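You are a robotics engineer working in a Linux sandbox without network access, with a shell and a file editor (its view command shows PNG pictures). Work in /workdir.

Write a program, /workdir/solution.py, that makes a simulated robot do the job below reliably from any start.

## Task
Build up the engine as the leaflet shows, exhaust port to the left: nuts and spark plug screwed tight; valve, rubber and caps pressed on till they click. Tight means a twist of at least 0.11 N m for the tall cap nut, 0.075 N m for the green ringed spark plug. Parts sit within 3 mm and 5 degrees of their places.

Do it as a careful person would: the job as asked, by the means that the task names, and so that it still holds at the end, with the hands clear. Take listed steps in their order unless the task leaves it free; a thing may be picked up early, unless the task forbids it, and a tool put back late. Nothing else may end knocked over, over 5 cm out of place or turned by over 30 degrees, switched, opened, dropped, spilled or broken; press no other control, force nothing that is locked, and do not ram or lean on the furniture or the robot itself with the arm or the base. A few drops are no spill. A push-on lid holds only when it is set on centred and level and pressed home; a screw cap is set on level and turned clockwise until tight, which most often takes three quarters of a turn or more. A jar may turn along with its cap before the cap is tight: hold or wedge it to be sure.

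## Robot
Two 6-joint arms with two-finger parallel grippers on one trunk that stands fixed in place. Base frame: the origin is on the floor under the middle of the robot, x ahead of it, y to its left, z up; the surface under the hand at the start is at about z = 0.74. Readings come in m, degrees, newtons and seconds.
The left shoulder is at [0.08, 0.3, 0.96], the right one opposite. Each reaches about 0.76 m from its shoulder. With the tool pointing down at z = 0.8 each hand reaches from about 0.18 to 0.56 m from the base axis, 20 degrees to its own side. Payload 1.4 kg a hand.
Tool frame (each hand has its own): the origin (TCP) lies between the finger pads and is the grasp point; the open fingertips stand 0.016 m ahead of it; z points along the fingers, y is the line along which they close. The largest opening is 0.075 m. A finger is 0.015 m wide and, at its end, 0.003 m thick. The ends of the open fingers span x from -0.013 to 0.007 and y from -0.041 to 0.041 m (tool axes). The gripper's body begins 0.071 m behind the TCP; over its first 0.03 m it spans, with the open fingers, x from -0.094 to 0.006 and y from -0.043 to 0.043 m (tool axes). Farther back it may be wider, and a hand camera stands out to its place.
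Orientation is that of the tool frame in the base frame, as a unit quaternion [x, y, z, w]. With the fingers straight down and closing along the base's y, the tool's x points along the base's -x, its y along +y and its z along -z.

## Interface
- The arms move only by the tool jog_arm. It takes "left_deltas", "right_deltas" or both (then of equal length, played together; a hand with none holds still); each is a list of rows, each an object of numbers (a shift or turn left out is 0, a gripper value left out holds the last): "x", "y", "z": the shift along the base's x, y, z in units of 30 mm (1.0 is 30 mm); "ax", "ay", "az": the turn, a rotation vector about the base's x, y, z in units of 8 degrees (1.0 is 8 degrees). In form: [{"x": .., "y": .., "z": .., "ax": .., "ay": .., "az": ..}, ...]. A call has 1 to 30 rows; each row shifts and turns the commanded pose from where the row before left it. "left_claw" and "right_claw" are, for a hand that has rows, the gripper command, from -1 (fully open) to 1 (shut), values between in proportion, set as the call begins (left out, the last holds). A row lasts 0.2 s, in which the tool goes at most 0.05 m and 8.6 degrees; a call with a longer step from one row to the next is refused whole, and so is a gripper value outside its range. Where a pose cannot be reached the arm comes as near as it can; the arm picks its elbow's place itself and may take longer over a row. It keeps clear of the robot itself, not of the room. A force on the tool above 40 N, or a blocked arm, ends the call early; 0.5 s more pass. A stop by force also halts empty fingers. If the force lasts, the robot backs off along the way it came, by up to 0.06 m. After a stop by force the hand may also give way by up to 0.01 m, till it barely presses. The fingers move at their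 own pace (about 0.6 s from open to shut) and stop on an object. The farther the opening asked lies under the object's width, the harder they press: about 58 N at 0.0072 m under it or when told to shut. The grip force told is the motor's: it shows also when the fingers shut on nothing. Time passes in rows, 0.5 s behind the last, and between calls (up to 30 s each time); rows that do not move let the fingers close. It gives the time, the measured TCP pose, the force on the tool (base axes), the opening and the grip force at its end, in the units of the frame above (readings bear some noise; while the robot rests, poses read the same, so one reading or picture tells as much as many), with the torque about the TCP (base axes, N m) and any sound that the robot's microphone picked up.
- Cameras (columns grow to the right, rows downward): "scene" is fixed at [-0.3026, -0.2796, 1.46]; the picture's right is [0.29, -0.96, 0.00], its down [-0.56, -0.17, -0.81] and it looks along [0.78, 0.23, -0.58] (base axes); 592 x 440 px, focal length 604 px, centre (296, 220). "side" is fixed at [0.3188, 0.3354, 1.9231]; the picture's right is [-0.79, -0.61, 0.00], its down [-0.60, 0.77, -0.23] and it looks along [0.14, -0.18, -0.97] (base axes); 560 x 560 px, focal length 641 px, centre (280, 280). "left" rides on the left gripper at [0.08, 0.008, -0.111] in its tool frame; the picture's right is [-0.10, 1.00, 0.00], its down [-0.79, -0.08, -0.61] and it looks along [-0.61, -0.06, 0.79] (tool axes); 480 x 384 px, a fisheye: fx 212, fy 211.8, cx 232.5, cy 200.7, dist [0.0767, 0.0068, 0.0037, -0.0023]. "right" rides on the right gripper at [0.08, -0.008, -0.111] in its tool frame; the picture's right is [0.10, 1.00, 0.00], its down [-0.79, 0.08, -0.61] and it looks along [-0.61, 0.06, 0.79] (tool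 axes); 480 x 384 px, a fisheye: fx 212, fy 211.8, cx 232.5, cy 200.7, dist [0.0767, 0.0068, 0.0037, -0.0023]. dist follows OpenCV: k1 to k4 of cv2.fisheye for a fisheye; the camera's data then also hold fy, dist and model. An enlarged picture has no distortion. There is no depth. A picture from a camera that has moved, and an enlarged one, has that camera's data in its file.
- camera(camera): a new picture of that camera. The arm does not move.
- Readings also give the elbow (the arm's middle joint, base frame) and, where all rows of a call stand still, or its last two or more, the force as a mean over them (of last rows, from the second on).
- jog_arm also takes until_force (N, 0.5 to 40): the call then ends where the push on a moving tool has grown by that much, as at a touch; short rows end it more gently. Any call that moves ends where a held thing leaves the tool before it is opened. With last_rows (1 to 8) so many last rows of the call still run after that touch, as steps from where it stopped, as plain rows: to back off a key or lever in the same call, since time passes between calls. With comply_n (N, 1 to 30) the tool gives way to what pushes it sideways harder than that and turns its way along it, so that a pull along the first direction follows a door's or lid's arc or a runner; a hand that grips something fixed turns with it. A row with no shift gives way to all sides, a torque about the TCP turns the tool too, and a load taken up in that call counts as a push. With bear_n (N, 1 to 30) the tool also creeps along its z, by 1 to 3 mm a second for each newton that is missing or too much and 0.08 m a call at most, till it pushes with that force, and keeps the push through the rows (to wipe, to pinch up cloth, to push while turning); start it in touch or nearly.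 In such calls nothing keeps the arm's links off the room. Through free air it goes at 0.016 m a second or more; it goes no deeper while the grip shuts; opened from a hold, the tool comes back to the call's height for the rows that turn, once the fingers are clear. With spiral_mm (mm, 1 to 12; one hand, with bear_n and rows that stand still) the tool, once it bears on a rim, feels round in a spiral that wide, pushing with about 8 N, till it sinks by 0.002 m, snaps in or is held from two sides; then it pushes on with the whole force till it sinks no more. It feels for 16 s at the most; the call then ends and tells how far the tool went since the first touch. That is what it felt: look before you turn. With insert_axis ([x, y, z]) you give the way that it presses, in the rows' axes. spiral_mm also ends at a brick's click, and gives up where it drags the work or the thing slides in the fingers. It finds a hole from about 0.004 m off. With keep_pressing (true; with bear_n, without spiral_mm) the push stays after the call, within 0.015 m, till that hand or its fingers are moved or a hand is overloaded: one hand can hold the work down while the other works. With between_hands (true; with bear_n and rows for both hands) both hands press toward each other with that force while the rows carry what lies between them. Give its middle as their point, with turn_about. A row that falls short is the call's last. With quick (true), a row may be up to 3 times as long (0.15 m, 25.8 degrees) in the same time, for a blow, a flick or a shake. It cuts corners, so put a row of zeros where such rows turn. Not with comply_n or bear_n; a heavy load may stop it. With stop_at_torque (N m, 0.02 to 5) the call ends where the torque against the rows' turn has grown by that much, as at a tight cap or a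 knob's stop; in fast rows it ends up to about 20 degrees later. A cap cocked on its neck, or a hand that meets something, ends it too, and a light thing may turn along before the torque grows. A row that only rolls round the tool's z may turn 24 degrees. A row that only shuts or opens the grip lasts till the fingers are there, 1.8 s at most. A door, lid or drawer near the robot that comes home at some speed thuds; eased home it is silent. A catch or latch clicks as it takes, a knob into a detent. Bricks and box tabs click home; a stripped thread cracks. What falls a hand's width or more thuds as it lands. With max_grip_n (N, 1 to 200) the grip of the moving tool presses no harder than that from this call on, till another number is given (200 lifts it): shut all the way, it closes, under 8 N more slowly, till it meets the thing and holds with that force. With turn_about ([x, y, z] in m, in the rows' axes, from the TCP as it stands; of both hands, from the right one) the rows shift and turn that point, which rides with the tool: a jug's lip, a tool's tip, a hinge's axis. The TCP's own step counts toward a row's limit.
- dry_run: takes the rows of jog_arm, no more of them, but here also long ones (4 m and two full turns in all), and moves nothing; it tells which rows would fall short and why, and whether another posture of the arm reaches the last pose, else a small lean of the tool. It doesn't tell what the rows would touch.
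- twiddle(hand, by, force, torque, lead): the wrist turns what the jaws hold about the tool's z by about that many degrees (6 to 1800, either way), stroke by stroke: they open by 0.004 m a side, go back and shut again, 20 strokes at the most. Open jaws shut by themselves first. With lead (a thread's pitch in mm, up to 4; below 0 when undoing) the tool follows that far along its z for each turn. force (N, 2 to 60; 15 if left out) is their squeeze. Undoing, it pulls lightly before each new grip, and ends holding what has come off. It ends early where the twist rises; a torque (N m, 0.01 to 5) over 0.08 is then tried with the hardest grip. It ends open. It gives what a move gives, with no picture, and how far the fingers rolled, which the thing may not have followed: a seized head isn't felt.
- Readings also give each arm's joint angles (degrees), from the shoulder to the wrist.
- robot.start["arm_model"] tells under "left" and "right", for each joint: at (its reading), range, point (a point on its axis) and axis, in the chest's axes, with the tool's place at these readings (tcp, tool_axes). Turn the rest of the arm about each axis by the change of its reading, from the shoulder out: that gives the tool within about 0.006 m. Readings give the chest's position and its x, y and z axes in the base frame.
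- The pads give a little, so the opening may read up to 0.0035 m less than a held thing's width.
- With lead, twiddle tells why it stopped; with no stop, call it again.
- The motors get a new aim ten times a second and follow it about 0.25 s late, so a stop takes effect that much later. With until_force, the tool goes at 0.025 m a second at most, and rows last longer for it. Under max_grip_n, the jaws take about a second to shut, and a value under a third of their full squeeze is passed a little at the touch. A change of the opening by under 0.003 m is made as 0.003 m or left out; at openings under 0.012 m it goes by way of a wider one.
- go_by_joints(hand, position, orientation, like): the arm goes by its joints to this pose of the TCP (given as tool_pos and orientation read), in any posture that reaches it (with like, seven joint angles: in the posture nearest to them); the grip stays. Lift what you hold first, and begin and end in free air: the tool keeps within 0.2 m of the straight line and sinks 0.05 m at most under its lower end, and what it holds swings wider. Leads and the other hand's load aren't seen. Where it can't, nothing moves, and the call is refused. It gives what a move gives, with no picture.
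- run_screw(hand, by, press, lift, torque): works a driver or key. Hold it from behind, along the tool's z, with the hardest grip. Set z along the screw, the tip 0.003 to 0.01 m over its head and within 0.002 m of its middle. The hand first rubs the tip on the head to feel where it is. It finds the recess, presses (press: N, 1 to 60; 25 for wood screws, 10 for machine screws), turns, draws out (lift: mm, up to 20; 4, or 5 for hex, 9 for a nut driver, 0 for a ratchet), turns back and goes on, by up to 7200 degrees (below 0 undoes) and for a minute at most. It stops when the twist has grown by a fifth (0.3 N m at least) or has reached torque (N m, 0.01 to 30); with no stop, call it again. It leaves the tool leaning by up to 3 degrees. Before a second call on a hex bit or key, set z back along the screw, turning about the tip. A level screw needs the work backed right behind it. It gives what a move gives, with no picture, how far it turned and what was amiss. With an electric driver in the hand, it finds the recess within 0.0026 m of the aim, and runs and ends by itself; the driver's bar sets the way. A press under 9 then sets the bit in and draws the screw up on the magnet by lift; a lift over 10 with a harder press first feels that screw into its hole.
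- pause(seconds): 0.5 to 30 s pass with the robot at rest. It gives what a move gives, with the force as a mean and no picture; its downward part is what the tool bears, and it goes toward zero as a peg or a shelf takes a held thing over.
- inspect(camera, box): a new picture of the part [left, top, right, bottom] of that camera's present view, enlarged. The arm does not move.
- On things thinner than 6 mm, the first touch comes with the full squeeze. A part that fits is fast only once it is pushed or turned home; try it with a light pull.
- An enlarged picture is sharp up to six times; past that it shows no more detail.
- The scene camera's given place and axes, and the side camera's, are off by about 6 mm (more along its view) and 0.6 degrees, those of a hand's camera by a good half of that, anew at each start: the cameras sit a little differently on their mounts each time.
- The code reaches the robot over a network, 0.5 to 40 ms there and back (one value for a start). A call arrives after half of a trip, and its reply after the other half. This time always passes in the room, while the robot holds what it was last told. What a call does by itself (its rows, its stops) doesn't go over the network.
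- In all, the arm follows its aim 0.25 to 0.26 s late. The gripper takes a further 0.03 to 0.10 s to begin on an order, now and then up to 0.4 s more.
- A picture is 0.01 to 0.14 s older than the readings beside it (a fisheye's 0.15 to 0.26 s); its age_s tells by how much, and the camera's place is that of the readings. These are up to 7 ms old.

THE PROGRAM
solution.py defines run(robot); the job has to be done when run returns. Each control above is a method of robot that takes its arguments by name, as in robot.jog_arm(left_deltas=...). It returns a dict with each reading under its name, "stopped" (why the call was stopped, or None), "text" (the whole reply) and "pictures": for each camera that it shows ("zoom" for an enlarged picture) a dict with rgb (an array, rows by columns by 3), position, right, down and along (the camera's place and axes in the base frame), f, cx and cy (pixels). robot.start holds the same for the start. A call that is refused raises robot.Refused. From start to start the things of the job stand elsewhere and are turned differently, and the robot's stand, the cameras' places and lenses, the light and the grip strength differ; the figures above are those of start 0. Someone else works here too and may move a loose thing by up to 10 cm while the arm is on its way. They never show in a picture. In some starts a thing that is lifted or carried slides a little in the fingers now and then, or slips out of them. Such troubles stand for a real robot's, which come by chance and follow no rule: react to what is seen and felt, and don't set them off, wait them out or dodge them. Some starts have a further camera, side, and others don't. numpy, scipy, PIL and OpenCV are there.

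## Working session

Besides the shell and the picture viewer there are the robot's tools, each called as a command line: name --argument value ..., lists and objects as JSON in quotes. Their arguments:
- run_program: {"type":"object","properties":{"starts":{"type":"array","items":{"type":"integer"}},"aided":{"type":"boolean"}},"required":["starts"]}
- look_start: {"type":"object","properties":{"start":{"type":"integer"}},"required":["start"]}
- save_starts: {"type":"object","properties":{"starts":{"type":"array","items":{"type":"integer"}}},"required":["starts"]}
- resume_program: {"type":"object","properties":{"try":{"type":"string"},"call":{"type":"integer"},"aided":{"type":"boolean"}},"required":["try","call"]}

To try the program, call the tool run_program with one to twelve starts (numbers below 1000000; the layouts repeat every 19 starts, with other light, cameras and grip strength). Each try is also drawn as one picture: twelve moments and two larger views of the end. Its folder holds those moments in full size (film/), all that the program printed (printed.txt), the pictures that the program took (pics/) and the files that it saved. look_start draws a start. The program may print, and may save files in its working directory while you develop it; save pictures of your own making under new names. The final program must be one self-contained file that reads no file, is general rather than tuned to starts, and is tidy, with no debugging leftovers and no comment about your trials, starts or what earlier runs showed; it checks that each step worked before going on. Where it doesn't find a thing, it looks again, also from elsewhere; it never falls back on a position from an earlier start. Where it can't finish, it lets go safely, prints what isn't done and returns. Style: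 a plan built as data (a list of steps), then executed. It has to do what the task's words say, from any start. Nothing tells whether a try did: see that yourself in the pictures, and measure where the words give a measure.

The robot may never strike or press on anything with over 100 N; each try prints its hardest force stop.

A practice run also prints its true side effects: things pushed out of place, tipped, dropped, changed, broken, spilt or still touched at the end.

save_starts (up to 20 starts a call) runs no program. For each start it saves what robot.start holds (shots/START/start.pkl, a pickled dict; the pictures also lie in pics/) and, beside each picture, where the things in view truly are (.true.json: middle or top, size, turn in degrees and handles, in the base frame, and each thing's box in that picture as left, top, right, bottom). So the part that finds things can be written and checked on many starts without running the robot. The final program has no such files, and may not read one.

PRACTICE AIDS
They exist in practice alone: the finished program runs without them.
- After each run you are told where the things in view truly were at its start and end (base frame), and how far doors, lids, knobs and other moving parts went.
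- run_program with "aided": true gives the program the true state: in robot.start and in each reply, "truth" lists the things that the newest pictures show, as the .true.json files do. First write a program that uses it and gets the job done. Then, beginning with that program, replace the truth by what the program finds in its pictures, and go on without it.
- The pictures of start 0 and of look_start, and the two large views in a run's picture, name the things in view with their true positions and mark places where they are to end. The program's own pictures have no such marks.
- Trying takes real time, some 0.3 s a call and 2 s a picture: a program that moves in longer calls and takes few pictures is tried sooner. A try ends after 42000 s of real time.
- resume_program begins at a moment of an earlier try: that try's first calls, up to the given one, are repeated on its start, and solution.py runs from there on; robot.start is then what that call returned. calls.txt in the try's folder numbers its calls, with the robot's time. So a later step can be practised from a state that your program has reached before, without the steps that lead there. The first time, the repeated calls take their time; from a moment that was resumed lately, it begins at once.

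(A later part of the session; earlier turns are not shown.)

```bash
cd /workdir; cat src/h_skills.py
```

```text
# ---------------------------------------------------------------- handling parts

class Hands(Survey):
    """Taking parts up and putting them down."""

    def examine(self, arm, part, slack=0.012, doubt=0.005, twists=(0, -6, 6, -12, 12)):
        """Find a resting part again in a close picture. Gives its match, or None if other things hide it."""
        view, start = arm.picture(part.centre(), part.shape.radius + slack), part.T.copy()
        motions = [about(part.centre(), rot(Z * a * DEG)) for a in twists]
        whole, shown, sure = (len(visible(view, part, covers, 999)[0])
                              for covers in ([], self.covers(arm), self.covers(arm) + [self.room.trunk]))
        if shown < 0.25 * whole + 10:
            return None
        match = refind(view, part, self.covers(arm), part.spun(motions), slack, np.array([doubt, doubt, 0.0015]),
                       (1.5 * DEG, 1.5 * DEG, 8 * DEG), np.eye(3))[0]
        trace('examine', part.name, match, G6(start, part.T))
        show(view, [part], 'examine')
        if match < 0.6:
            part.T = start
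        return match if match >= 0.6 or sure > 0.7 * shown else None

    def examine_load(self, arm):
        """Find how the part sits in the fingers. Tells whether it was made out."""
        part, axes = arm.load, arm.hand.T[:3, :3]
        arm.check_load()
        start, tips, best = part.T.copy(), apply(arm.hand.T, [0, 0, 0.01]), (0.5, part.T.copy())
        for slack, most, handicap in ((0.006, 12, 0), (0.016, 30, 0.06)):
            view = arm.picture(part.centre(), part.shape.radius + slack + 0.002)
            motions = [about(tips, rot(axes[:, 1] * a * DEG)) for a in sorted(range(-most, most + 1, 6), key=abs)]
            match, edges = refind(view, part, self.covers(arm), part.spun(motions), slack, np.array([0.25, 0.1, 0.25]) * slack,
                                  (2 * DEG, 5 * DEG, 3 * DEG), axes)
            trace('load', part.name, match, edges, G6(start, part.T), 'opening', arm.opening * 1000)
            show(view, [part], 'load')
            best = max(best, (match * min(edges / 30, 1) - handicap, part.T), key=lambda result: result[0])
            part.T = start
            if match > 0.72:
                break
        part.T = best[1]
        return best[0] > 0.5

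    def get_level(self, arm, point):
        """Learn from a wide picture of the big things round a point how high the hand is."""
        view = arm.picture(point, 0.16)
        bodies = [body for body in self.things(BLOCK, BOARD, RACK) if norm(body.centre() - point) < 0.2]
        free = [arm.hand.doubt(0.002, 0.005)] + [body.doubt((0.003, 0.003, 1e-5), (1e-5, 1e-5, 0.02)) for body in bodies]
        fit([(view, body) for body in bodies + [self.engine]], free, self.covers(arm), reach=6 * MM)
        trace('level', G6(arm.hand.prior, arm.hand.T))
        arm.learn()

    def grasp(self, move, part, force):
        """Shut the fingers on a part, with a look at it from several heights on the way down."""
        arm, start, way = move.arm, part.T, exit_way(part.T @ move.grasp)

        def tool(height):
            return shifted(part.spun_to(start) @ move.grasp, height * way)

        arm.other.park()
        arm.jaws(move.opening)
        heights = [0.08, HOVER, 0.014]
        path, room = arm.postures(np.array([tool(height) for height in np.linspace(0.08, HOVER, 4)]))
        if room.min() < 2 * DEG or arm.free(path) < 2 * MM:
            del heights[0]
        arm.travel(arm.postures(tool(heights[0]))[0], rest=3)
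        self.get_level(arm, part.centre())
        seen = False
        for height in heights:
            if height < heights[0]:
                arm.glide(tool(height), step=0.007, rest=3, free=True)
            match = self.examine(arm, part, *((0.004, 0.001) if seen else (0.012, 0.002)))
            if match is not None and match < 0.6 and seen:
                match = self.examine(arm, part, 0.012, 0.002)
            if match is not None and match < (0.42 if seen else 0.6) and height <= HOVER:
                raise Trouble(f"the {part.name} is not where it was")
            seen |= match is not None and match >= 0.6
        arm.glide(tool(MM), step=0.005)
        thin = part.shape.high[2] < 3 * MM
        arm.settle(tool(-0.5 * MM * thin))
        if thin and gap(tool(0), arm.hand.T)[2] > 0.4 * MM:
            arm.sink(arm.hand.T[:3, 3], gap(tool(0), arm.hand.T)[2] + 0.6 * MM)
        arm.jaws(0, force, rows=7)
        trace('grip', arm.opening * 1000, 'of', move.width * 1000, arm.reply[arm.side + '_grasp_force'], G6(tool(0), arm.hand.T))
        if not 0.55 * move.width < arm.opening < move.width + (9 if move.drag else 4) * MM:
            arm.jaws(move.opening, rows=4)
            arm.lift(HOVER * way)
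            raise Trouble(f"the fingers have missed the {part.name}")
        return (inv(arm.hand.T) @ tool(0))[1, 3] * Y

    def take(self, move, part):
        """Pick a part up. Tells whether it was made out in the fingers."""
        arm, way = move.arm, exit_way(part.T @ move.grasp)
        centring = self.grasp(move, part, part.kind.grip)
        part.T, part.parent = shifted(move.skew @ inv(arm.hand.T) @ part.T, -centring), arm.hand
        arm.load, arm.gripped = part, arm.opening
        arm.lift(HOVER * way, rest=3)
        arm.retreat()
        return self.examine_load(arm)

    def drag(self, move, part):
        """Slide a part over the bench to where it can be picked up."""
        arm = move.arm
        self.grasp(move, part, 20)
        self.examine(arm, part, 0.02, twists=range(-36, 37, 6))
        motions = way_nearer(arm, part)
        poses, pull = motions @ arm.hand.T, unit(apply(motions[-1], part.centre()) - part.centre())
        path = arm.divided([arm.q, *arm.postures(poses)[0]], 0.008, 3 * DEG)[1:]
        trace('drag', pull, G6(part.T, motions[-1] @ part.T), len(path))
        arm.follow(path, push=np.outer(np.linspace(1, 0.5, len(path)), arm.leaning(0.7 * part.kind.weight * pull, poses[0, :3, 3])))
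        trace('dragged', arm.opening * 1000, G6(poses[-1], arm.hand.T))
        if arm.opening > 0.5 * move.width:
            part.T = motions[-1] @ part.T
        arm.play([arm.q] * 2)
        arm.jaws(move.opening, rows=4)
        arm.lift(HOVER * exit_way(arm.hand.T), step=0.006)
        arm.retreat()

    def rake(self, part):
        """Draw a part that no hand can take into the open, with the fingertips on its top."""
        (arm, T, shift), centre = plan_rake(self.arms, part), part.centre()
        trace('rake', arm.side, shift * 1000, angle(T[:3, 2], -Z) / DEG)
        arm.other.park()
        arm.jaws(0, 20, rows=3)
        arm.travel(arm.postures(shifted(T, HOVER * exit_way(T)))[0], rest=3)
        self.get_level(arm, centre)
        self.examine(arm, part, doubt=0.002)
        T = shifted(T, part.centre() - centre + 4 * MM * Z)
        arm.glide(T, step=0.007, free=True)
        arm.settle(T)
        arm.sink(part.centre(), 6 * MM)
        path = arm.postures(np.array([shifted(arm.hand.T, shift * share) for share in np.linspace(0.1, 1, 10)]))[0]
        arm.follow(path, push=arm.leaning(-2 * Z, part.centre()))
        arm.play([arm.q])
        arm.lift(HOVER * Z)
        arm.retreat()
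        part.T = shifted(part.T, 0.7 * shift)

    def release(self, arm, rise=HOVER, margin=3 * MM):
        arm.load.hand_over(None)
        arm.load = None
        arm.play([arm.q] * 2)
        arm.jaws(min(arm.opening + 2 * margin + 1.5 * MM, MOST_OPEN), rows=4)
        arm.lift(rise * exit_way(arm.hand.T), step=0.006, rest=3)

    def put_down(self, arm, planned=None):
        """Set the load on the bench: as planned, if the hold allows it."""
        part = arm.load
        for _ in range(3):
            spin = None if planned is None else Station(arm, part, planned, taking=False).best()
            T, hold = way_down(arm) if spin is None else planned @ spin, part.T
            arm.travel(arm.postures(shifted(T, 0.025 * Z) @ inv(hold))[0], rest=3)
            self.examine_load(arm)
            T = T @ inv(part.spun_to(hold)) @ part.T
            if norm(between(hold, part.spun_to(hold)) * np.repeat([1, 0.04], 3)) < 4 * MM:
                break
        self.get_level(arm, T[:3, 3])
        arm.glide(shifted(T, 4 * MM * Z) @ inv(part.T), step=0.007, rest=0)
        arm.glide(shifted(T, -4 * MM * Z) @ inv(part.T), step=0.002)
        trace('put down', spin is not None, G6(T, part.world()))
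        self.release(arm, margin=5 * MM)
        part.T = pose((*part.T[:2, 3], T[2, 3]), T[:3, :3])

    def recover(self):
        """Bring both hands into the open, and empty."""
        for arm in self.arms:
            if arm.load is not None:
                arm.play([arm.q] * 3)
            if arm.has_lost():
                arm.load.hand_over(None)
                arm.load = None
            if arm.load is None and arm.reply[arm.side + "_grasp_force"] > 4:
                arm.jaws(min(arm.opening + 0.008, MOST_OPEN), rows=4)
            arm.retreat()
        for arm in self.arms:
            if arm.load is not None:
                arm.other.park()
                self.put_down(arm)


# ---------------------------------------------------------------- fitting parts

class Fitter(Hands):
    """Work at the engine."""

    def __init__(self, robot):
        super().__init__(robot)
        self.tips, self.watched = None, False

    def marks(self, point):
        """The things on the engine by which a camera finds its place near a point."""
        self.tips = self.tips or Body("tips", stud_tips_shape(), np.eye(4), self.engine)
        return [self.engine, self.tips] + [body for body in self.room.bodies if getattr(body, "fitted", False)
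                                           and norm(body.centre() - point) < 0.07 + 1.5 * body.shape.radius]

    def wide_view(self, arm, point):
        """A picture of a point and of much of the engine."""
        view = arm.picture((point + self.place(30, 0, 70)) / 2, 0.11)
        view.covers += self.covers(arm)
        return view

    def lock_on(self, view, marks):
        """Fit a hand's pose to the marks in its picture, from further first guesses if need be. Gives the match."""
        arm, pairs, results = view.arm, [(view, body) for body in marks], []
        told = arm.hand.T

        def first_guesses():
            yield told
            yield arm.modelled()
            for body in sorted(marks, key=lambda body: -len(visible(view, body, [], 999)[0]))[:2]:
                arm.hand.T = arm.modelled()
                shrink = max(2, round(0.0007 / view.pixel_size(body.centre())))
                for _, _, glance in guesses(view, body, [], [np.eye(4)], 20, shrink):
                    yield inv(glance) @ arm.modelled()

        for guess in first_guesses():
            arm.hand.T = guess
            arm.hand.doubt(0.003, 0.01)
            fit(pairs, [arm.hand], reach=6 * MM)
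            match = overall(fit(pairs, [arm.hand], reach=1.5 * MM))
            results.append((match - 0.03 * bool(results) - 4 * norm(gap(told, arm.hand.T)[:3]), match, arm.hand.T))
            if match > 0.78:
                break
        _, match, arm.hand.T = max(results, key=lambda result: result[0])
        trace('lock', arm.side, np.array([r[1] for r in results]), G6(told, arm.hand.T))
        if match < 0.5:
            arm.hand.T = told
        return match

    def orient(self, arm, point):
        """Learn from a wide picture of the engine where the hand is. Gives the match."""
        match = self.lock_on(self.wide_view(arm, point), self.marks(point))
        arm.learn()
        return match

    def watch(self, arm, mouth, path):
        """Bring the other arm's camera to where it sees a mouth from the side. Tells whether it got there."""
        part, point = arm.load, mouth[:3, 3]
        hand = Frame(shifted(mouth, 3 * MM * Z) @ inv(part.T))
        bodies = [Body(body.name, body.shape, body.T, hand) for body in arm.cover()]
        bodies += [body for body in self.room.bodies if body is not part]
        ahead = unit(point - apply(hand.T, arm.mount[:3, 3]))
        held = Body(part.name, part.shape, part.T, hand)

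        def want(eyes):
            return 6 * (unit(point - eyes) @ ahead) ** 2

        def sees(share, eye):
            points = apply(held.world(), part.shape.outline(apply(inv(held.world()), eye))[0])
            points = points[thinned(len(points), 200)]
            points = points[unhidden(eye, points, [held], held)]
            rim = point + level(polygon(4 * MM, 6), 1.5 * MM)
            return unhidden(eye, points, bodies).mean() > share and unhidden(eye, rim, bodies).mean() > 0.8

        for share in (0.55, 0.3):
            if arm.other.face(point, (0.19, 0.3), (10, 42), want, functools.partial(sees, share), path):
                arm.other.play([arm.other.q])
                return True
        return False

    def close_ups(self, arm, point, radius):
        """Pictures of a point from the hand that holds the load, and from the one that watches."""
        views = [one.picture(point, radius) for one in [arm, arm.other][:1 + self.watched]]
        for view in views:
            view.covers += self.covers(view.arm)
        return views

    def triangulate(self, arm):
        """Find with both cameras how the load sits, from many first guesses of its tilt and its distance."""
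        part, start, axes, results = arm.load, arm.load.world(), arm.hand.T[:3, :3], []
        own, other = self.close_ups(arm, part.centre(), part.shape.radius + 0.012)
        sight = unit(part.centre() - own.eye())
        tilts = range(-32, 33, 8) if part.shape.radius < 0.025 else (0,)
        motions = [shifted(about(part.centre(), rot(axes[:, 1] * tilt * DEG)), far * MM * sight)
                   for tilt in tilts for far in np.arange(-9, 10, 1.5)]
        for motion in [np.eye(4)] + [motion for _, motion, _ in guesses(other, part, [], motions, 2, 2, keep=5)]:
            part.place(motion @ start)
            part.doubt((0.002, 0.0006, 0.002), (2 * DEG, 5 * DEG, 3 * DEG), axes)
            fit([(own, part), (other, part)], [part], reach=1.5 * MM)
            matches = fit([(own, part), (other, part)], [part], reach=MM)
            results.append((np.mean([m if edges > 20 else 0.5 for m, edges in matches]) - 0.015 * bool(results), part.world()))
        match, T = max(results, key=lambda result: result[0])
        part.place(T if match > 0.6 else start)
        trace('triangulate', np.array([m for m, _ in results]), G6(start, part.world()))
        for view in (own, other): show(view, [part], 'triangulate')

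    def make_out(self, arm, point):
        """Find the hands' poses and that of the load from scratch."""
        self.orient(arm, point)
        self.watched = self.watched and self.orient(arm.other, point) > 0.55
        self.examine_load(arm)
        if self.watched:
            self.triangulate(arm)

    def line_up(self, arm, point):
        """Find how the load stands to the engine, from a wide picture and close ones. Gives the load's match."""
        part, marks = arm.load, self.marks(point)
        arm.check_load()
        wide = self.wide_view(arm, point)
        views = self.close_ups(arm, (point + part.centre()) / 2, max(0.04, part.shape.radius + 0.005))
        self.lock_on(wide, marks)
        loose = 1.0 if len(visible(views[0], part, [], 99)[0]) > 30 else 0.15
        free = [arm.hand.doubt(0.002, 0.007), arm.other.hand.doubt(0.0005, 0.001),
                part.doubt(loose * np.array([2, 0.6, 2]) * MM, loose * np.array([1, 3, 2]) * DEG, arm.hand.T[:3, :3])]
        free += [body.doubt((0.3 * MM, 0.3 * MM, 1e-5), (1e-4, 1e-4, 0.3 * DEG)) for body in marks[2:]]
        scene = [(view, body) for view in views + [wide] for body in marks]
        fit(scene, free, reach=1.5 * MM)
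        fit([(view, part) for view in views], [part], reach=3 * MM)
        results = fit([(view, part) for view in views] + scene, free, reach=MM)
        trace('line up', np.array(results[:len(views)]).T.ravel(), 'marks', np.array([overall(results[len(views) + k * len(marks):][:len(marks)]) for k in range(len(views) + 1)]), G6(arm.hand.prior, arm.hand.T)[:3], G6(arm.other.hand.prior, arm.other.hand.T)[:3], 'part', G6(part.prior, part.T))
        for view in views: show(view, [part] + marks, 'line up', view.covers)
        arm.learn()
        arm.other.hand.T = arm.other.hand.prior
        for body in marks[2:]:
            body.T = blend(body.prior, body.T, 0.3 * (overall(results[len(views):]) > 0.75))
        return min([match for match, edges in results[:len(views)] if edges > 20], default=0.0)

    def follow_load(self, arm, point):
        """Keep track of how the load stands to the engine. Tells whether it was made out."""
        if self.line_up(arm, point) > 0.6:
            return True
        self.make_out(arm, point)
        return self.line_up(arm, point) > 0.45

    def align(self, arm, mouth, play, rounds=12):
        """Bring the load in line with a pose some millimetres under it. Gives its height over that pose."""
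        part, blind = arm.load, 0
        lever = float(np.clip(part.shape.radius, 0.018, 0.04))
        for count in range(rounds + 1):
            blind += not self.follow_load(arm, mouth()[:3, 3])
            if blind > 2:
                raise Trouble(f"the {part.name} cannot be made out over its seat")
            way, error = arm.sinking(part.world()[:3, 3]), gap(part.world(), part.over(mouth()))
            height = -error[2]
            shoulder = arm.linkage.jacobian(arm.q, part.world()[:3, 3])[:, 1]
            error -= shoulder * error[2] / shoulder[2]
            trace('off', error[:2] * 1000, 'height', height * 1000, error[3:] / DEG)
            if not 2.5 * MM < height < 10 * MM:
                error[:3] += way * (height - 6 * MM) / -way[2]
            error[3:5] *= max(0, 1 - 1.7 * DEG / max(norm(error[3:5]), 1e-9))
            weights = np.diag([1, 1, 1, lever, lever, lever if part.kind.order else 0])
            weights[:3, :3] -= 0.7 * np.outer(way, way)
            if count == rounds or norm(weights @ error) < play * (1 + count / 16):
                return height
            if norm(weights @ error) > 5 * MM:
                self.bring_to(arm, mouth(), 7 * MM)
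            else:
                arm.nudge_by(error, part.world()[:3, 3], weights)

    def bring_to(self, arm, T, height, **options):
        arm.glide(shifted(arm.load.over(T), height * Z) @ inv(arm.load.T), step=0.005, **options)

    def depth_in(self, arm, mouth):
        """How deep the load is in an opening; below zero if it is not in line with it, or not to be made out."""
        if not self.follow_load(arm, mouth()[:3, 3]):
            return -1.0
        error = gap(arm.load.over(mouth()), arm.load.world())
        way = arm.sinking(arm.load.world()[:3, 3])
        trace('lowered', error * np.repeat([1000, 1 / DEG], 3))
        astray = min(norm(error[:2]), norm(error[:2] - way[:2] * error[2] / way[2]))
        return max(-error[2], 0) if astray < (4 if arm.load.kind.weight else 2.5) * MM else -astray

    def insert(self, arm, mouth, step, guided):
        """Bring the load over a pose at which it enters an opening, and lower it into that.

        A guided load is on the studs already, and cannot be far off."""
        part = arm.load
        for count in range(4):
            arm.anchor()
            if count or not guided:
                self.make_out(arm, mouth()[:3, 3])
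            self.bring_to(arm, mouth(), 7.5 * MM, free=not guided)
            height = self.align(arm, mouth, step.play * MM * (1 + 0.5 * guided), 3 if guided else 12)
            arm.sink(part.world()[:3, 3], height + step.depth * MM)
            depth = self.depth_in(arm, mouth)
            if 0 <= depth < step.enough * MM:
                arm.shake(part.world()[:3, 3], 1.3 * MM, 0, step.push)
                depth = self.depth_in(arm, mouth)
            if depth >= step.enough * MM:
                return
            self.bring_to(arm, mouth(), 12 * MM)
        raise Trouble(f"the {part.name} does not go on")

    def look_from(self, arm, part, eyes):
        """Take an arm's camera to where it sees a part on the engine, away from these earlier places."""
        covers = [body for body in self.room.bodies if body is not part]
        points = apply(part.world(), part.shape.edges[thinned(len(part.shape.edges), 60), :3])

        def want(places):
            return sum(5 * np.exp(-np.sum((places - eye) ** 2, 1) / 0.12 ** 2) for eye in eyes)

        arm.other.park()
        return arm.face(part.centre(), (0.17 + part.shape.radius, 0.3 + part.shape.radius), (25, 75), want,
                        lambda eye: unhidden(eye, points, covers).mean() > 0.3)

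    def locate(self, arm, part, poses):
        """Find which of these poses, roughly, a part on the engine has. Tells whether it has one."""
        point, eyes = apply(poses[0], part.shape.middle), []
        for count in range(4):
            part.place(poses[0])
            if count and not self.look_from(arm, part, eyes):
                arm = arm.other
                continue
            eyes.append(apply(arm.hand.T, arm.mount[:3, 3]))
            if self.orient(arm, point) < 0.55:
                continue
            view, results = arm.picture(point, part.shape.radius + 0.015), []
            for T in poses:
                part.place(T)
                fit([(view, part)], [part.doubt(2 * MM, 4 * DEG)], self.covers(arm), reach=3 * MM)
                match, edges = fit([(view, part)], [part], self.covers(arm), MM)[0]
                results.append((match * min(edges / 25, 1), part.world()))
            match, T = max(results, key=lambda result: result[0])
            part.place(T if match > 0.62 else poses[0])
            trace('locate', part.name, np.array([m for m, _ in results]), G6(poses[0], T))
            show(view, [part], 'locate', self.covers(arm))
            if match > 0.62:
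                return True
        return False

    def touch(self, part, spot, opening, dislike=lambda poses: 0):
        """Set the fingertips of one hand on a spot of a part, given in the part's frame. Gives the arm."""
        point = apply(part.world(), spot)
        poses = fingertips(point + MM * Z)
        rise = max(HOVER, self.place(0, 0, STUD_TOP + 10)[2] - point[2]) if opening == STRADDLE else HOVER
        arm, T = best_touch(self.arms, poses, steepness(poses) + dislike(poses), opening, [part], rise)
        if arm is None:
            raise Trouble(f"no hand reaches the {part.name}")
        arm.other.park()
        arm.jaws(opening, 20, rows=3)
        arm.travel(arm.postures(shifted(T, rise * Z))[0], rest=3)
        self.orient(arm, point)
        arm.glide(shifted(T, 5 * MM * Z), step=0.008, free=True)
        self.orient(arm, point)
        arm.settle(shifted(T, 4 * MM * Z))
        arm.sink(point, 7 * MM)
        return arm

    def stroke(self, part, seat, thread):
        """The arm and the hand poses of the longest clockwise stroke that can be made on a seated part."""
        options = []
        for arm, lean in itertools.product(self.arms, range(24, 72, 6)):
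            hold = pinch((0, 0, thread.height), Y, 0, thread.reach, [lean])[0][0]
            yaws = heading(seat[:3, 3] - arm.linkage.foot) - np.arange(-16, 17) * STRIDE
            poses = poses_of(seat[:3, 3], turns(2, yaws)) @ hold
            q, room = arm.linkage.readings(poses)
            room = np.minimum(room, arm.linkage.readings(poses_of(poses[:, :3, 3] + 0.012 * Z, poses[:, :3, :3]))[1])
            gaps = np.array([arm.clearance(one[None], thread.opening, [part]) if r > 0 else -1 for one, r in zip(q, room)])
            costs = 2 * np.exp(-np.maximum(room, 0) / (5 * DEG)) + np.exp(-np.maximum(gaps, -MM) / (1.5 * MM))
            costs[(room < 3 * DEG) | (gaps < -MM)] = np.inf
            for steps in (16, 12, 8):
                windows = np.lib.stride_tricks.sliding_window_view(costs, steps + 1).max(1)
                first = int(windows.argmin())
                if windows[first] < np.inf:
                    options.append((16 / steps + lean / 90 + windows[first], arm, poses[first:first + steps + 1]))
        if not options:
            raise Trouble(f"no hand can turn the {part.name}")
        return min(options, key=lambda option: option[0])[1:]

    def gauge(self, arm, part, seat, height):
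        """How high a part on its thread stands over its seat; the expected height if it is not to be made out."""
        self.orient(arm, seat[:3, 3])
        start = shifted(part.over(seat), height * Z)
        part.place(start)
        view = arm.picture(part.centre(), part.shape.radius + 0.01)
        match = refind(view, part, self.covers(arm), part.spun([np.eye(4)]), 0.004, np.array([0.0005, 0.0005, 0.003]),
                       (2 * DEG, 2 * DEG, 10 * DEG), np.eye(3))[0]
        show(view, [part], 'gauge')
        trace('gauge', match, gap(seat, part.world())[:3] * 1000, 'tilt', angle(part.world()[:3, 2], Z) / DEG, 'phase', heading(part.world()[:3, 0]) / DEG % 60)
        if match < 0.6:
            part.place(start)
        return gap(seat, part.world())[2]

    def turn_once(self, arm, poses, thread, force=None):
        """Make a stroke that pushes down with a force, or an idle one, and go back. Gives the twist at two points."""
        path, twists = arm.postures(poses)[0], []
        grip = {} if force is None else dict(wait=6, **arm.claw(0, thread.grip))
        arm.anchor()
        arm.settle(poses[0], 2.5 * MM, 2)
        for piece, options in ((path[1:-4], grip), (path[-4:], {})):
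            arm.follow(piece, rest=1, push=arm.leaning(-(force or 2) * Z, poses[0, :3, 3]), **options)
            twists.append(arm.reply[arm.side + "_ft_torque"][2])
            trace('  twist', twists[-1], arm.opening * 1000, G6(arm.linkage.true(piece[-1])[2], arm.linkage.true(arm.q)[2]))
            if arm.opening < 0.008:
                raise Trouble("the fingers have missed it in a stroke")
        arm.follow(path[-2::-1], wait=3, **arm.claw(thread.opening))
        return np.array(twists)

    def screw(self, part, seat, thread):
        """Turn a part that stands on its thread till it sinks no more and the fingers slip. Tells whether it is tight."""
        arm, poses = self.stroke(part, seat, thread)
        trace('stroke', arm.side, len(poses), angle(poses[0, :3, 2], -Z) / DEG)
        strokes, sinks = round(64 / (len(poses) - 1)), (len(poses) - 1) * STRIDE / (2 * math.pi) * thread.pitch
        height, rise = gap(seat, part.world())[2], (part.shape.high[2] - thread.height * MM + 0.02) * Z

        def stroke():
            return poses_of(poses[:, :3, 3] + height * Z, poses[:, :3, :3])

        arm.other.park()
        arm.jaws(thread.opening)
        arm.travel(arm.postures(shifted(stroke()[0], rise))[0], rest=3)
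        height = before = self.gauge(arm, part, seat, height)
        arm.glide(stroke()[0], step=0.006)
        easy, slips, stalls = [self.turn_once(arm, stroke(), thread)], 0, 0
        for count in range(1, 10 * strokes):
            twists = self.turn_once(arm, stroke(), thread, min(2 + 2 * stalls, 6))
            slips = slips + 1 if np.max(twists - np.median(easy, 0)) > thread.twist else 0
            if not slips:
                easy.append(twists)
                height = max(height - sinks, min(height, 0))
            if count % strokes == 0 or slips == 3:
                height = self.gauge(arm, part, seat, height)
            if count % strokes == 0:
                stalls, before = (stalls + 1 if before - height < 0.35 * strokes * sinks else 0), height
            firm = slips + 1.5 * stalls
            if firm >= 2.5 and height < 1.3 * MM or firm >= 7:
                break
        arm.lift(rise)
        return firm >= 2.5 and height < 2.5 * MM
```

```bash
cd /workdir; cat src/e_arm.py
```

```text
# ---------------------------------------------------------------- the room and the arms

class Body(Frame):
    """A thing with a shape and a pose."""

    def __init__(self, name, shape, T, parent=None, halo=-0.25 * MM):
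        super().__init__(T, parent, shape)
        self.name, self.halo = name, halo

    def centre(self):
        return apply(self.world(), self.shape.middle)


def trunk_shape():
    s = Shape(10)
    s.box((-250, -431, 785), (150, 431, 850), "black")
    for side in (1, -1):
        s.lathe([(54, 850), (54, 1015)], "black", at(60, side * 300))
    s.box((-160, -50, 895), (-30, 50, 1500), "black")
    return s.finish()


class Room:
    """Everything that stands on or by the bench."""

    def __init__(self):
        self.trunk = Body("trunk", trunk_shape(), np.eye(4))
        self.bodies = []
        self.engine = None
        self.walls = np.zeros((0, 4))

    def clearance(self, balls, skip=(), table=True):
        """The least gap between the balls (rows of x, y, z and radius) and the things."""
        balls = balls.reshape(-1, 4)
        least = (balls[:, 2] - balls[:, 3]).min() - TABLE if table else 1.0
        for wall in self.walls:
            least = min(least, (balls[:, :3] @ wall[:3] + wall[3] - balls[:, 3]).min())
        low, high = (balls[:, :3] - balls[:, 3:]).min(0), (balls[:, :3] + balls[:, 3:]).max(0)
        for body in self.bodies:
            centre = body.centre()
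            if body not in skip and norm(centre - np.clip(centre, low, high)) < body.shape.radius + 0.04:
                least = min(least, body.shape.gap(apply(inv(body.world()), balls[:, :3]), balls[:, 3]))
        return least

    def touching(self, balls, skip):
        """For each set of balls: whether any of them is inside a thing."""
        hit = np.zeros(len(balls), bool)
        for body in self.bodies + [self.trunk]:
            near = np.linalg.norm(balls[:, 0, :3] - body.centre(), axis=1) < body.shape.radius + 0.22
            for chunk in np.array_split(np.flatnonzero(near & ~hit & (body not in skip)), len(balls) // 300 + 1):
                points, radii = apply(inv(body.world()), balls[chunk, :, :3]), balls[chunk, :, 3]
                inside = np.linalg.norm(points - np.clip(points, body.shape.low, body.shape.high), axis=2) <= radii
                inside[inside] = body.shape.distance(points[inside]) < radii[inside]
                hit[chunk] = inside.any(1)
        return hit

    def floor(self, points):
        """The height of what there is to rest on under each point."""
        heights = np.full(points.shape[:-1], TABLE)
        for body in self.bodies:
            if body.shape.floors:
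                local = apply(inv(body.world()), points)
                for x, y, wide, deep, top in body.shape.floors:
                    heights[(np.abs(local[..., 0] - x) < wide) & (np.abs(local[..., 1] - y) < deep)] = TABLE + top
        return heights

    def dropped(self, shape, T):
        """A pose, lowered or raised till the shape rests on something."""
        points = apply(T, shape.skin[:, :3])
        return shifted(T, Z * (self.floor(points) - points[:, 2]).max())


def carried(poses, balls):
    """Balls given in a frame, at each of its poses."""
    points = balls[:, :3] @ np.swapaxes(poses[..., :3, :3], -1, -2) + poses[..., None, :3, 3]
    return np.concatenate([points, np.broadcast_to(balls[:, 3:], points.shape[:-1] + (1,))], -1)


def hand_balls(opening):
    """Balls that cover the hand; those far from the fingertips are padded, since their place is less sure."""
    finger = FINGER_BALLS + [0, opening / 2, 0, 0]
    balls = np.vstack([finger, finger * [1, -1, 1, 1], PALM_BALLS])
    balls[:, 3] += 0.03 * np.maximum(np.linalg.norm(balls[:, :3] * [1, 0, 1], axis=1) - 0.02, 0)
    return balls


def stance(yaw, pitch, roll=0.0):
    """Tool orientations that lean from straight down towards a heading, then roll about the fingers."""
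    return turns(2, yaw) @ turns(1, -pitch) @ DOWN @ turns(2, roll)


def poses_of(positions, matrices):
    T = np.zeros(np.broadcast_shapes(np.shape(positions)[:-1], np.shape(matrices)[:-2]) + (4, 4))
    T[..., :3, :3], T[..., :3, 3], T[..., 3, 3] = matrices, positions, 1
    return T


FOLDED = np.radians([-5, -52, 130, 58, 90, 0])
ROOM_TO_LIMITS = 4 * DEG
MOST_OPEN = 0.075
JOINT_COST = np.array([1.5, 1.0, 1.0, 0.6, 0.6, 0.4])
UNLOADED = np.array([True, False, False, False, True, True])
JITTER = np.array([0.08, 0.13, 0.17, 0.2, 0.2, 0.3]) * DEG
TUG = np.array([1.7, 1.15, 1.15, 1.15, 1.15, 1.15])
STIFFNESS = np.array([80.0, 80.0, 80.0, 10.0, 10.0, 10.0])


class Arm:
    """One arm with its hand and camera. Poses are the true ones, as far as they are known."""

    def __init__(self, robot, side, room):
        self.robot, self.side, self.room = robot, side, room
        self.linkage = Linkage(robot.start, side)
        self.lens = robot.start["pictures"][side]
        self.other = self.load = self.command = None
        self.gripped = 0.0
        self.fix, self.fixed_at = np.eye(4), FOLDED
        self.q, self.slack = FOLDED, np.zeros(6)
        self.adrift, self.clicks, self.bench = True, 0, None
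        self.boost, self.tugged = TUG, np.zeros(6)
        self.droop, self.drag, self.lessons = np.radians([0, -0.3, 0, 0, 0, 0]), np.zeros(6), np.zeros(6)
        self.read(robot.start)
        axes = rot(rotvec(np.c_[self.lens["right"], self.lens["down"], self.lens["along"]]))
        self.mount = inv(self.told) @ pose(self.lens["position"], axes)

    # ---- readings

    def read(self, reply):
        self.reply = reply
        self.told = pose(reply[self.side + "_tool_pos"], Rotation.from_quat(reply[self.side + "_orientation"]).as_matrix())
        before, self.q = self.q, self.linkage.angles(reply[self.side + "_joint angles"], self.told[:3, 3])
        self.opening = float(reply[self.side + "_opening"])
        if self.command is None:
            self.command = self.q
        self.aim = self.command - self.burden(self.q)
        lead = self.aim - self.q
        loose = np.where(np.abs(lead) > 0.15 * DEG, np.sign(lead), self.slack + (self.q - before) / (0.16 * DEG))
        self.slack = np.clip(np.where(UNLOADED, loose, lead / self.friction(self.q)), -1, 1)
        self.hand = Frame(self.correction(self.q) @ self.modelled())
        self.fingers = [Body("finger", shape, pose((0, side * self.opening / 2, 0)), self.hand, 0.6 * MM)
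                        for side, shape in FINGERS.items()]
        self.palm = Body("palm", PALM, np.eye(4), self.hand, 3 * MM)
        if self.load is not None:
            self.load.parent = self.hand

    def modelled(self):
        return self.linkage.true(self.q, self.slack)[2]

    def correction(self, q):
        """What the last sighting of the engine added to the model; it fades away from that posture."""
        share = math.exp(-(norm(q - self.fixed_at) / 0.6) ** 2)
        anchor = self.linkage.links(self.fixed_at)[2]
        return blend(anchor, self.fix @ anchor, share) @ inv(anchor)

    def learn(self):
        """Keep what a fit has found of the hand's pose."""
        self.fix, self.fixed_at = self.hand.T @ inv(self.modelled()), self.q

    def postures(self, T):
        """The readings that give these poses of the hand, and the room left to the joints' limits."""
        middle = self.linkage.readings(T.reshape(-1, 4, 4)[-1])[0]
        return self.linkage.readings(inv(self.correction(middle)) @ T)

    def heft(self, q):
        """The torque with which each joint carries the load."""
        if self.load is None:
            return 0.0
        points, axes, T = self.linkage.links(q)
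        centre = (T @ np.r_[apply(self.load.T, self.load.shape.middle), 1])[..., None, :3]
        return self.load.kind.weight * np.cross(axes, centre - points)[..., 2]

    def friction(self, q):
        """How far the command must be ahead of each joint to keep it moving."""
        degrees = np.array([0.48, 0.35, 0.6, 1.0, 0.95, 0.74]) + np.abs(self.linkage.weight(q)) * [0, 0.12, 0.08, 0.25, 0, 0]
        return (degrees + np.abs(self.heft(q)) * np.array([0, 0.18, 0.13, 0.7, 0.7, 0.7])) * DEG + self.drag

    def burden(self, q):
        """How far the command must be ahead of each joint to carry the arm and its load."""
        return self.droop + self.heft(q) / STIFFNESS

    # ---- keeping clear

    def limb_balls(self, q):
        points, axes, _ = self.linkage.true(q)
        back = unit(points[..., 2, :] - points[..., 3, :])
        knee = points[..., 2, :] + 0.055 * np.cross(axes[..., 2, :], back)
        spans = [(points[..., 1, :], points[..., 2, :], 5, 0.05), (knee, points[..., 3, :], 6, 0.045),
                 (points[..., 4, :], points[..., 4, :] - 0.06 * axes[..., 4, :], 3, 0.04)]
        return np.stack([np.concatenate([a + (b - a) * share, np.full(a.shape[:-1] + (1,), radius)], -1)
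                         for a, b, count, radius in spans for share in np.linspace(0, 1, count)], -2)

    def outline(self, q):
        """A few coarse balls for the whole arm."""
        hand = np.array([(-0.04, 0, -0.15, 0.04), (-0.07, 0, -0.07, 0.06), (-0.02, 0, -0.07, 0.06),
                         (-0.01, 0, -0.015, 0.045), (0.04, 0, -0.122, 0.025), (0.088, 0, -0.122, 0.025)])
        if self.load is not None:
            hand = np.vstack([hand, np.r_[apply(self.load.T, self.load.shape.middle), self.load.shape.radius]])
        return np.concatenate([self.limb_balls(q), carried(self.linkage.true(q)[2], hand)], -2)

    def apart(self, q, other_q):
        """The least gap between the arms, beyond that which the robot keeps by itself."""
        a, b = self.outline(q).reshape(-1, 1, 4), self.other.outline(other_q).reshape(1, -1, 4)
        return float((np.linalg.norm(a[..., :3] - b[..., :3], axis=2) - a[..., 3] - b[..., 3]).min()) - 0.022

    def clearance(self, q, opening=None, skip=(), table=True):
        """The least gap between the empty arm, in any of these postures, and the room or the trunk."""
        balls, limbs = hand_balls(self.opening if opening is None else opening), self.limb_balls(q)
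        hand, told = carried(self.linkage.true(q)[2], balls), carried(self.linkage.links(q)[2], balls[:-6])
        outer = np.concatenate([part for one in (hand, told) for part in (one[..., ::4, :], one[..., -len(PALM_BALLS):, :])]
                               + [limbs[..., 6:, :] + [0, 0, 0, 0.01]], -2).reshape(-1, 4)
        least = min(self.room.trunk.shape.gap(outer[:, :3], outer[:, 3]) - 0.008,
                    self.room.clearance(limbs[..., 3:, :], skip) - 0.006)
        return least if least < 0 else min(least, self.room.clearance(hand, skip, table))

    def free(self, path):
        """The least gap on a way through open space, the load and the other arm included."""
        skip = [self.load]
        least = min(self.apart(path, self.other.q), self.clearance(path, skip=skip))
        if self.load is not None and least > 0:
            load = carried(self.linkage.true(path)[2] @ self.load.T, self.load.shape.skin)
            outer = load.reshape(-1, 4)
            least = min(least, self.room.clearance(load, skip), self.room.trunk.shape.gap(outer[:, :3], outer[:, 3]))
        return least

    def divided(self, corners, shift, turn_by):
        """Postures along straight lines in joint space, close enough for the tool to move in such steps."""
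        path = [corners[0][None]]
        for a, b in zip(corners, corners[1:]):
            T = self.linkage.links(np.linspace(a, b, 9))[2]
            steps = np.array([gap(P, Q) for P, Q in zip(T, T[1:])])
            count = 8 * max(np.linalg.norm(steps[:, :3], axis=1).max() / shift,
                            np.linalg.norm(steps[:, 3:], axis=1).max() / turn_by)
            path.append(np.linspace(a, b, int(count) + 2)[1:])
        return np.vstack(path)

    def detours(self, start, goal):
        yield []
        for lift in (8, 16, 28):
            up = np.array([0, -lift, 0, lift / 2, 0, 0]) * DEG
            yield [(start + goal) / 2 + up]
            yield [start + up]
            yield [goal + up]
            yield [start + up, goal + up]
        yield [np.r_[q[0], FOLDED[1:]] for q in (start, goal)]
        chance = np.random.default_rng(0)
        for spread in np.linspace(0.1, 0.5, 60):
            up = np.array([0, -spread, 0, 0, 0, 0])
            yield [q + up + chance.normal(0, spread / 2, 6) for q in (start, goal)]

    def route(self, goal):
        """Corners in joint space of a free way to a posture."""
        ends = [min(self.free(q[None]), 0.02) - 0.003 for q in (self.q, goal)]
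        limits = self.linkage.limits + [ROOM_TO_LIMITS, -ROOM_TO_LIMITS]
        for detour in self.detours(self.q, goal):
            corners = [self.q] + [np.clip(q, np.maximum(limits[:, 0], [-2, -2, 0.5, -2, 0, -3]), limits[:, 1])
                                  for q in detour] + [goal]
            path = self.divided(corners, 0.02, 8 * DEG)
            if (self.free(path[:3]) > min(ends) and self.free(path[-3:]) > min(ends)
                    and (len(path) < 7 or self.free(path[3:-3]) > max(min(ends), 0.012))):
                return corners
        raise Trouble(f"the {self.side} arm finds no free way")

    # ---- moving

    def play(self, aims, **options):
        """Command these postures, one a row. Tells why the arm stopped early, if it did."""
        rows, last, aims = [], self.linkage.links(self.command)[2], np.asarray(aims)
        for T in self.linkage.links(aims + self.burden(aims))[2]:
            step = gap(last, T)
            count = int(max(norm(step[:3]) / 0.049, norm(step[3:]) / (8.5 * DEG))) + 1
            values = np.r_[step[:3] / 0.03, step[3:] / (8 * DEG)] / count
            for k in range(count):
                rows.append((dict(zip(("x", "y", "z", "ax", "ay", "az"), values.tolist())),
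                             pose(last[:3, 3] + step[:3] * (k + 1) / count,
                                  rot(step[3:] * (k + 1) / count) @ last[:3, :3])))
            last = T
        for first in range(0, len(rows), 30):
            part = rows[first:first + 30]
            try:
                reply = self.robot.jog_arm(**{self.side + "_deltas": [row for row, _ in part]}, **options)
            except self.robot.Refused as refusal:
                return str(refusal)
            self.clicks += any(sound in reply["text"].partition("heard")[2] for sound in ("snap", "click"))
            trouble = reply["stopped"] or ("out of reach" if "out of reach" in reply["text"] else None)
            self.command = None if trouble else self.linkage.solve(part[-1][1])[0]
            self.adrift |= bool(options)
            self.read(reply)
            self.other.read(reply)
            if trouble:
                self.adrift = self.other.adrift = True
                return trouble
        return None

    def follow(self, path, rest=2, push=0.0, free=False, wait=0, **options):
        """Go along postures, with the command ahead of each joint by its friction and by a push."""
        path, self.tugged = np.vstack([self.q, path]), np.zeros(6)
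        leads, lead = [], np.clip((self.aim - self.q) / self.friction(self.q), -1, 1)
        for k in range(1, len(path)):
            ahead = path[min(k + 2, len(path) - 1)] - path[k - 1]
            moving = np.minimum(np.abs(ahead) / (0.12 * DEG), 1) ** 2
            lead = moving * np.sign(ahead) + (1 - moving) * lead * 0.5
            leads.append(lead)
        aims = path[1:] + np.array(leads) * (self.friction(path[1:]) - self.linkage.errors[PLAY]) + push
        eased = [path[-1]] if self.load is not None and self.load.kind.weight else []
        trouble = self.play(np.vstack([self.q] * wait + [aims] + [aims[-1]] * rest + eased), **options)
        record('follow', self, path)
        if trouble:
            raise Trouble(f"the {self.side} arm was stopped: {trouble}")
        if free and rest > 1 and not eased:
            way = np.sign(path[-1] - path[-2]) * (np.abs(path[-1] - path[-2]) > 0.2 * DEG)
            self.lessons += np.abs(way)
            change = np.abs(way) * np.clip(self.q - path[-1], -DEG, DEG) * np.maximum(1 / (self.lessons + 6), 0.04)
            self.droop, self.drag = self.droop - change, np.maximum(self.drag - change * way, -0.25 * DEG)

    def travel(self, goal, rest=2):
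        """Go through open space to a posture."""
        self.anchor()
        speed = 0.04 if self.load is None else 0.032
        self.follow(self.divided(self.route(goal), speed, 8 * DEG)[1:], rest, free=True)
        if np.abs(self.q - goal).max() > 6 * DEG:
            raise Trouble(f"the {self.side} arm did not get through")

    def anchor(self):
        """Set the command anew: the rows only add to it, and it strays at a stop or while the hand touches things."""
        if not self.adrift:
            return
        T = self.linkage.links(self.command)[2]
        try:
            reply = self.robot.go_by_joints(hand=self.side, position=T[:3, 3].tolist(),
                                            orientation=Rotation.from_matrix(T[:3, :3]).as_quat().tolist(),
                                            like=list(self.reply[self.side + "_joint angles"]))
        except self.robot.Refused:
            return
        self.adrift = False
        self.read(reply)
        self.other.read(reply)

    def park(self):
        if np.abs(self.q - FOLDED).max() > 6 * DEG:
            self.travel(FOLDED, rest=0)

    def lift(self, shift, step=0.008, rest=2):
        """Go straight by a shift, or as much of it as the arm reaches. Tells whether it moved."""
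        for share in (1, 0.7, 0.4):
            goal = shifted(self.hand.T, share * shift)
            if self.postures(goal)[1] > -DEG:
                self.glide(goal, step, rest)
                return True
        return False

    def retreat(self):
        """Lift the hand and its load till they are clear of things."""
        for _ in range(7):
            way = exit_way(self.hand.T) if self.load is None else Z
            if self.free(self.q[None]) > 0.006 or not self.lift(0.025 * way, rest=1):
                return

    def glide(self, goal, step=0.012, rest=2, free=False):
        """Go straight to a pose."""
        way = gap(self.hand.T, goal)
        count = int(max(norm(way[:3]) / step, norm(way[3:]) / (500 * step * DEG))) + 1
        path, room = self.postures(np.array([blend(self.hand.T, goal, (k + 1) / count) for k in range(count)]))
        if room.min() < -3 * DEG:
            raise Trouble(f"the {self.side} arm cannot reach")
        self.follow(path, rest, free=free)

    def sinking(self, point):
        """The way in which a point of the hand goes down when the shoulder alone turns."""
        return unit(self.linkage.jacobian(self.q, point)[:3, 1])

    def nudge_by(self, error, point, weights):
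        """Make up for a small shift and turn of a point of the hand, by a short tug on the fewest joints."""
        J, error, options = weights @ self.linkage.jacobian(self.q, point), weights @ error, []
        for chosen in itertools.product((0, 1), repeat=6):
            step = np.linalg.solve((J * chosen).T @ (J * chosen) + 1e-4 * np.eye(6), (J * chosen).T @ error)
            options.append((norm(error - J @ step) ** 2 + norm(J * chosen * JITTER) ** 2, step))
        step = min(options[1:], key=lambda option: option[0])[1]
        way, start, play = np.sign(step), self.q, self.linkage.errors[PLAY]
        link = start + play * self.slack
        end, friction = link + step - play * way, self.friction(start) * way
        boost = np.where(way * self.tugged > 0, self.boost, TUG)
        tug, hold = (np.where(step, end + friction * share, self.aim) for share in (boost, 0.55))
        self.play([tug, tug, hold])
        share = (self.q + play * self.slack - link) / np.where(step, step, np.nan)
        trace('   step', self.side, step / DEG, 'share', share, 'boost', boost, 'friction', friction / DEG)
        boost = np.clip(boost + 0.12 * (share < 0.35) + 0.08 * (share < 0.1) - 0.16 * (share > 1.5), TUG - 0.3, TUG + 1.2)
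        self.boost, self.tugged = np.where(step, boost, self.boost), np.where(step, way, self.tugged)

    def settle(self, goal, tolerance=1.2 * MM, tries=4):
        """Bring the fingertips close to where a pose puts them."""
        weights = np.diag([1, 1, 1, 0.02, 0.02, 0.02])
        for _ in range(tries):
            error = gap(self.hand.T, goal)
            trace('settle', weights @ error * 1000)
            if norm(weights @ error) < tolerance:
                break
            self.nudge_by(error, self.hand.T[:3, 3], weights)

    def sink(self, point, depth):
        """Lower a point of the hand by turning the shoulder alone, which keeps it from straying sideways."""
        rate = -self.linkage.jacobian(self.q, point)[2, 1]
        end, lead = self.q[1] + depth / rate, self.friction(self.q)[1] * 1.1
        aims = np.tile(self.q + (self.aim - self.q) * 0.5, (6, 1))
        for _ in range(2 + bool(np.any(self.heft(self.q)))):
            aims[:, 1] = np.interp(range(6), (0, 4), (self.q[1], end)) + lead
            self.play(aims)
            trace('  sink', depth * 1000, 'short', (end - self.q[1]) * rate * 1000)
            if (end - self.q[1]) * rate < 2.5 * MM:
                break
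            lead += min(end - self.q[1], 0.6 * DEG)
        self.adrift = True

    def leaning(self, force, point):
        """The lead of the command with which a point of the hand pushes with a force."""
        torque = self.linkage.jacobian(self.q, point)[:3].T @ force
        return torque / STIFFNESS

    def shake(self, point, radius, twist, force):
        """Stir a point of the hand round in small circles, and twist it to and fro, while it pushes down."""
        shares = np.abs(np.sin(np.linspace(0, math.pi, 22)[1:])) ** 0.5
        circles = [shifted(about(point, rot(Z * twist * share * math.sin(k * 0.6))) @ self.hand.T,
                           radius * share * compass(k * math.pi / 4)) for k, share in enumerate(shares)]
        push = np.outer(np.maximum.accumulate(shares), self.leaning(-force * Z, point))
        self.follow(self.postures(np.array(circles))[0], rest=1, push=push)
        trace('  shake', force, G6(circles[-1], self.hand.T))
        self.play([self.q])

    def press(self, point, force):
        """Push a point of the hand down with a force, and ease off again."""
        self.anchor()
        start, lead = self.q, self.leaning(-force * Z, point)
        way = gap(*self.linkage.links(np.array([start, start + lead]))[2])
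        shares = np.linspace(0, 1, min(int(max(norm(way[:3]) / 0.03, norm(way[3:]) / (6 * DEG))) + 2, 14))
        self.play(start + np.r_[shares[1:], 1, 1, shares[-2::-1]][:, None] * lead)
        self.adrift = True

    def claw(self, opening, force=200):
        """The order to open or shut the fingers; they press with this force at the most."""
        return {self.side + "_claw": float(np.clip(1 - 2 * opening / MOST_OPEN, -1, 1)), "max_grip_n": force}

    def has_lost(self):
        return self.load is not None and self.opening < 0.4 * self.gripped

    def check_load(self):
        if self.has_lost():
            raise Trouble(f"the {self.load.name} has slipped out of the fingers")

    def jaws(self, opening, force=200, rows=1):
        return self.play([self.aim] * rows, **self.claw(opening, force))

    # ---- seeing

    def box_round(self, centre, half):
        """The box of the fisheye picture whose enlargement covers a square, given as slopes off the axis."""
        lens = self.lens
        matrix = np.array([[lens["f"], 0, lens["cx"]], [0, lens.get("fy", lens["f"]), lens["cy"]], [0, 0, 1.0]])
        dist, size = np.array(lens["dist"], float), lens["rgb"].shape[1::-1]
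        corners = np.array([[-1, -1], [1, -1], [1, 1], [-1, 1.0]])
        pixels = cv2.fisheye.distortPoints((centre + half * corners)[None], matrix, dist)[0]
        box = np.array([max(pixels[0, 0], pixels[3, 0]), max(pixels[0, 1], pixels[1, 1]),
                        min(pixels[1, 0], pixels[2, 0]), min(pixels[2, 1], pixels[3, 1])])
        box[:2] = np.clip(box[:2], 0, np.array(size) - 20.0)
        box[2:] = np.clip(box[2:], box[:2] + 20, size)
        return box.tolist()

    def picture(self, point, radius):
        """An enlarged picture of the ball round a point."""
        local = apply(inv(self.hand.T @ self.mount), point)
        depth = max(local[2], 0.03)
        half = min(max(radius * norm(local) / depth ** 2, 0.17), 1.1)
        reply = self.robot.inspect(camera=self.side, box=self.box_round(np.clip(local[:2] / depth, -1.3, 1.3), half))
        view = View(reply["pictures"]["zoom"], Frame(self.mount, self.hand))
        view.arm, view.covers = self, self.fingers + [self.palm]
        view.limbs = np.vstack([self.limb_balls(self.q)[:11], self.other.outline(self.other.q)])
        return view

    def cover(self):
        """The arm as another camera sees it."""
        return self.fingers + [self.palm, Body("camera", CAMERA, np.eye(4), self.hand, 2 * MM)]

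    def viewpoints(self, point, far, rise, want=None):
        """Postures from which the camera sees a point past the fingers, the most convenient first."""
        outward = heading(point - self.linkage.foot)
        yaw, pitch, roll, distance = (a.ravel() for a in np.meshgrid(
            outward + np.arange(-180, 180, 15) * DEG, np.arange(90 - rise[1], 91 - rise[0], 8) * DEG,
            np.array([-70, -35, 0, 35, 70]) * DEG, np.linspace(*far, 4)))
        R = stance(yaw, pitch, roll)
        eyes = point - R[:, :, 2] * distance[:, None]
        R = R @ turns(1, np.array(11 * DEG))
        q, room = self.linkage.readings(poses_of(eyes - R @ self.mount[:3, 3], R))
        cost = np.linalg.norm((q - self.q) * JOINT_COST, axis=1) + 8 * (distance - far[0])
        if want is not None:
            cost += want(eyes)
        order = [k for k in np.argsort(cost) if room[k] > 2 * ROOM_TO_LIMITS]
        return q[order], eyes[order]

    def face(self, point, far=(0.2, 0.32), rise=(35, 90), want=None, sees=None, avoid=None):
        """Take the camera to where it sees a point. Tells whether there is such a place."""
        ways = 0
        for q, eye in zip(*self.viewpoints(point, far, rise, want)):
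            if avoid is not None and self.apart(q, avoid) < 0.008:
                continue
            if (sees is None or sees(eye)) and self.free(q[None]) > 0.025:
                try:
                    self.travel(q, rest=3)
                    return True
                except Trouble:
                    ways += 1
                    if ways > 2:
                        break
        return False
```

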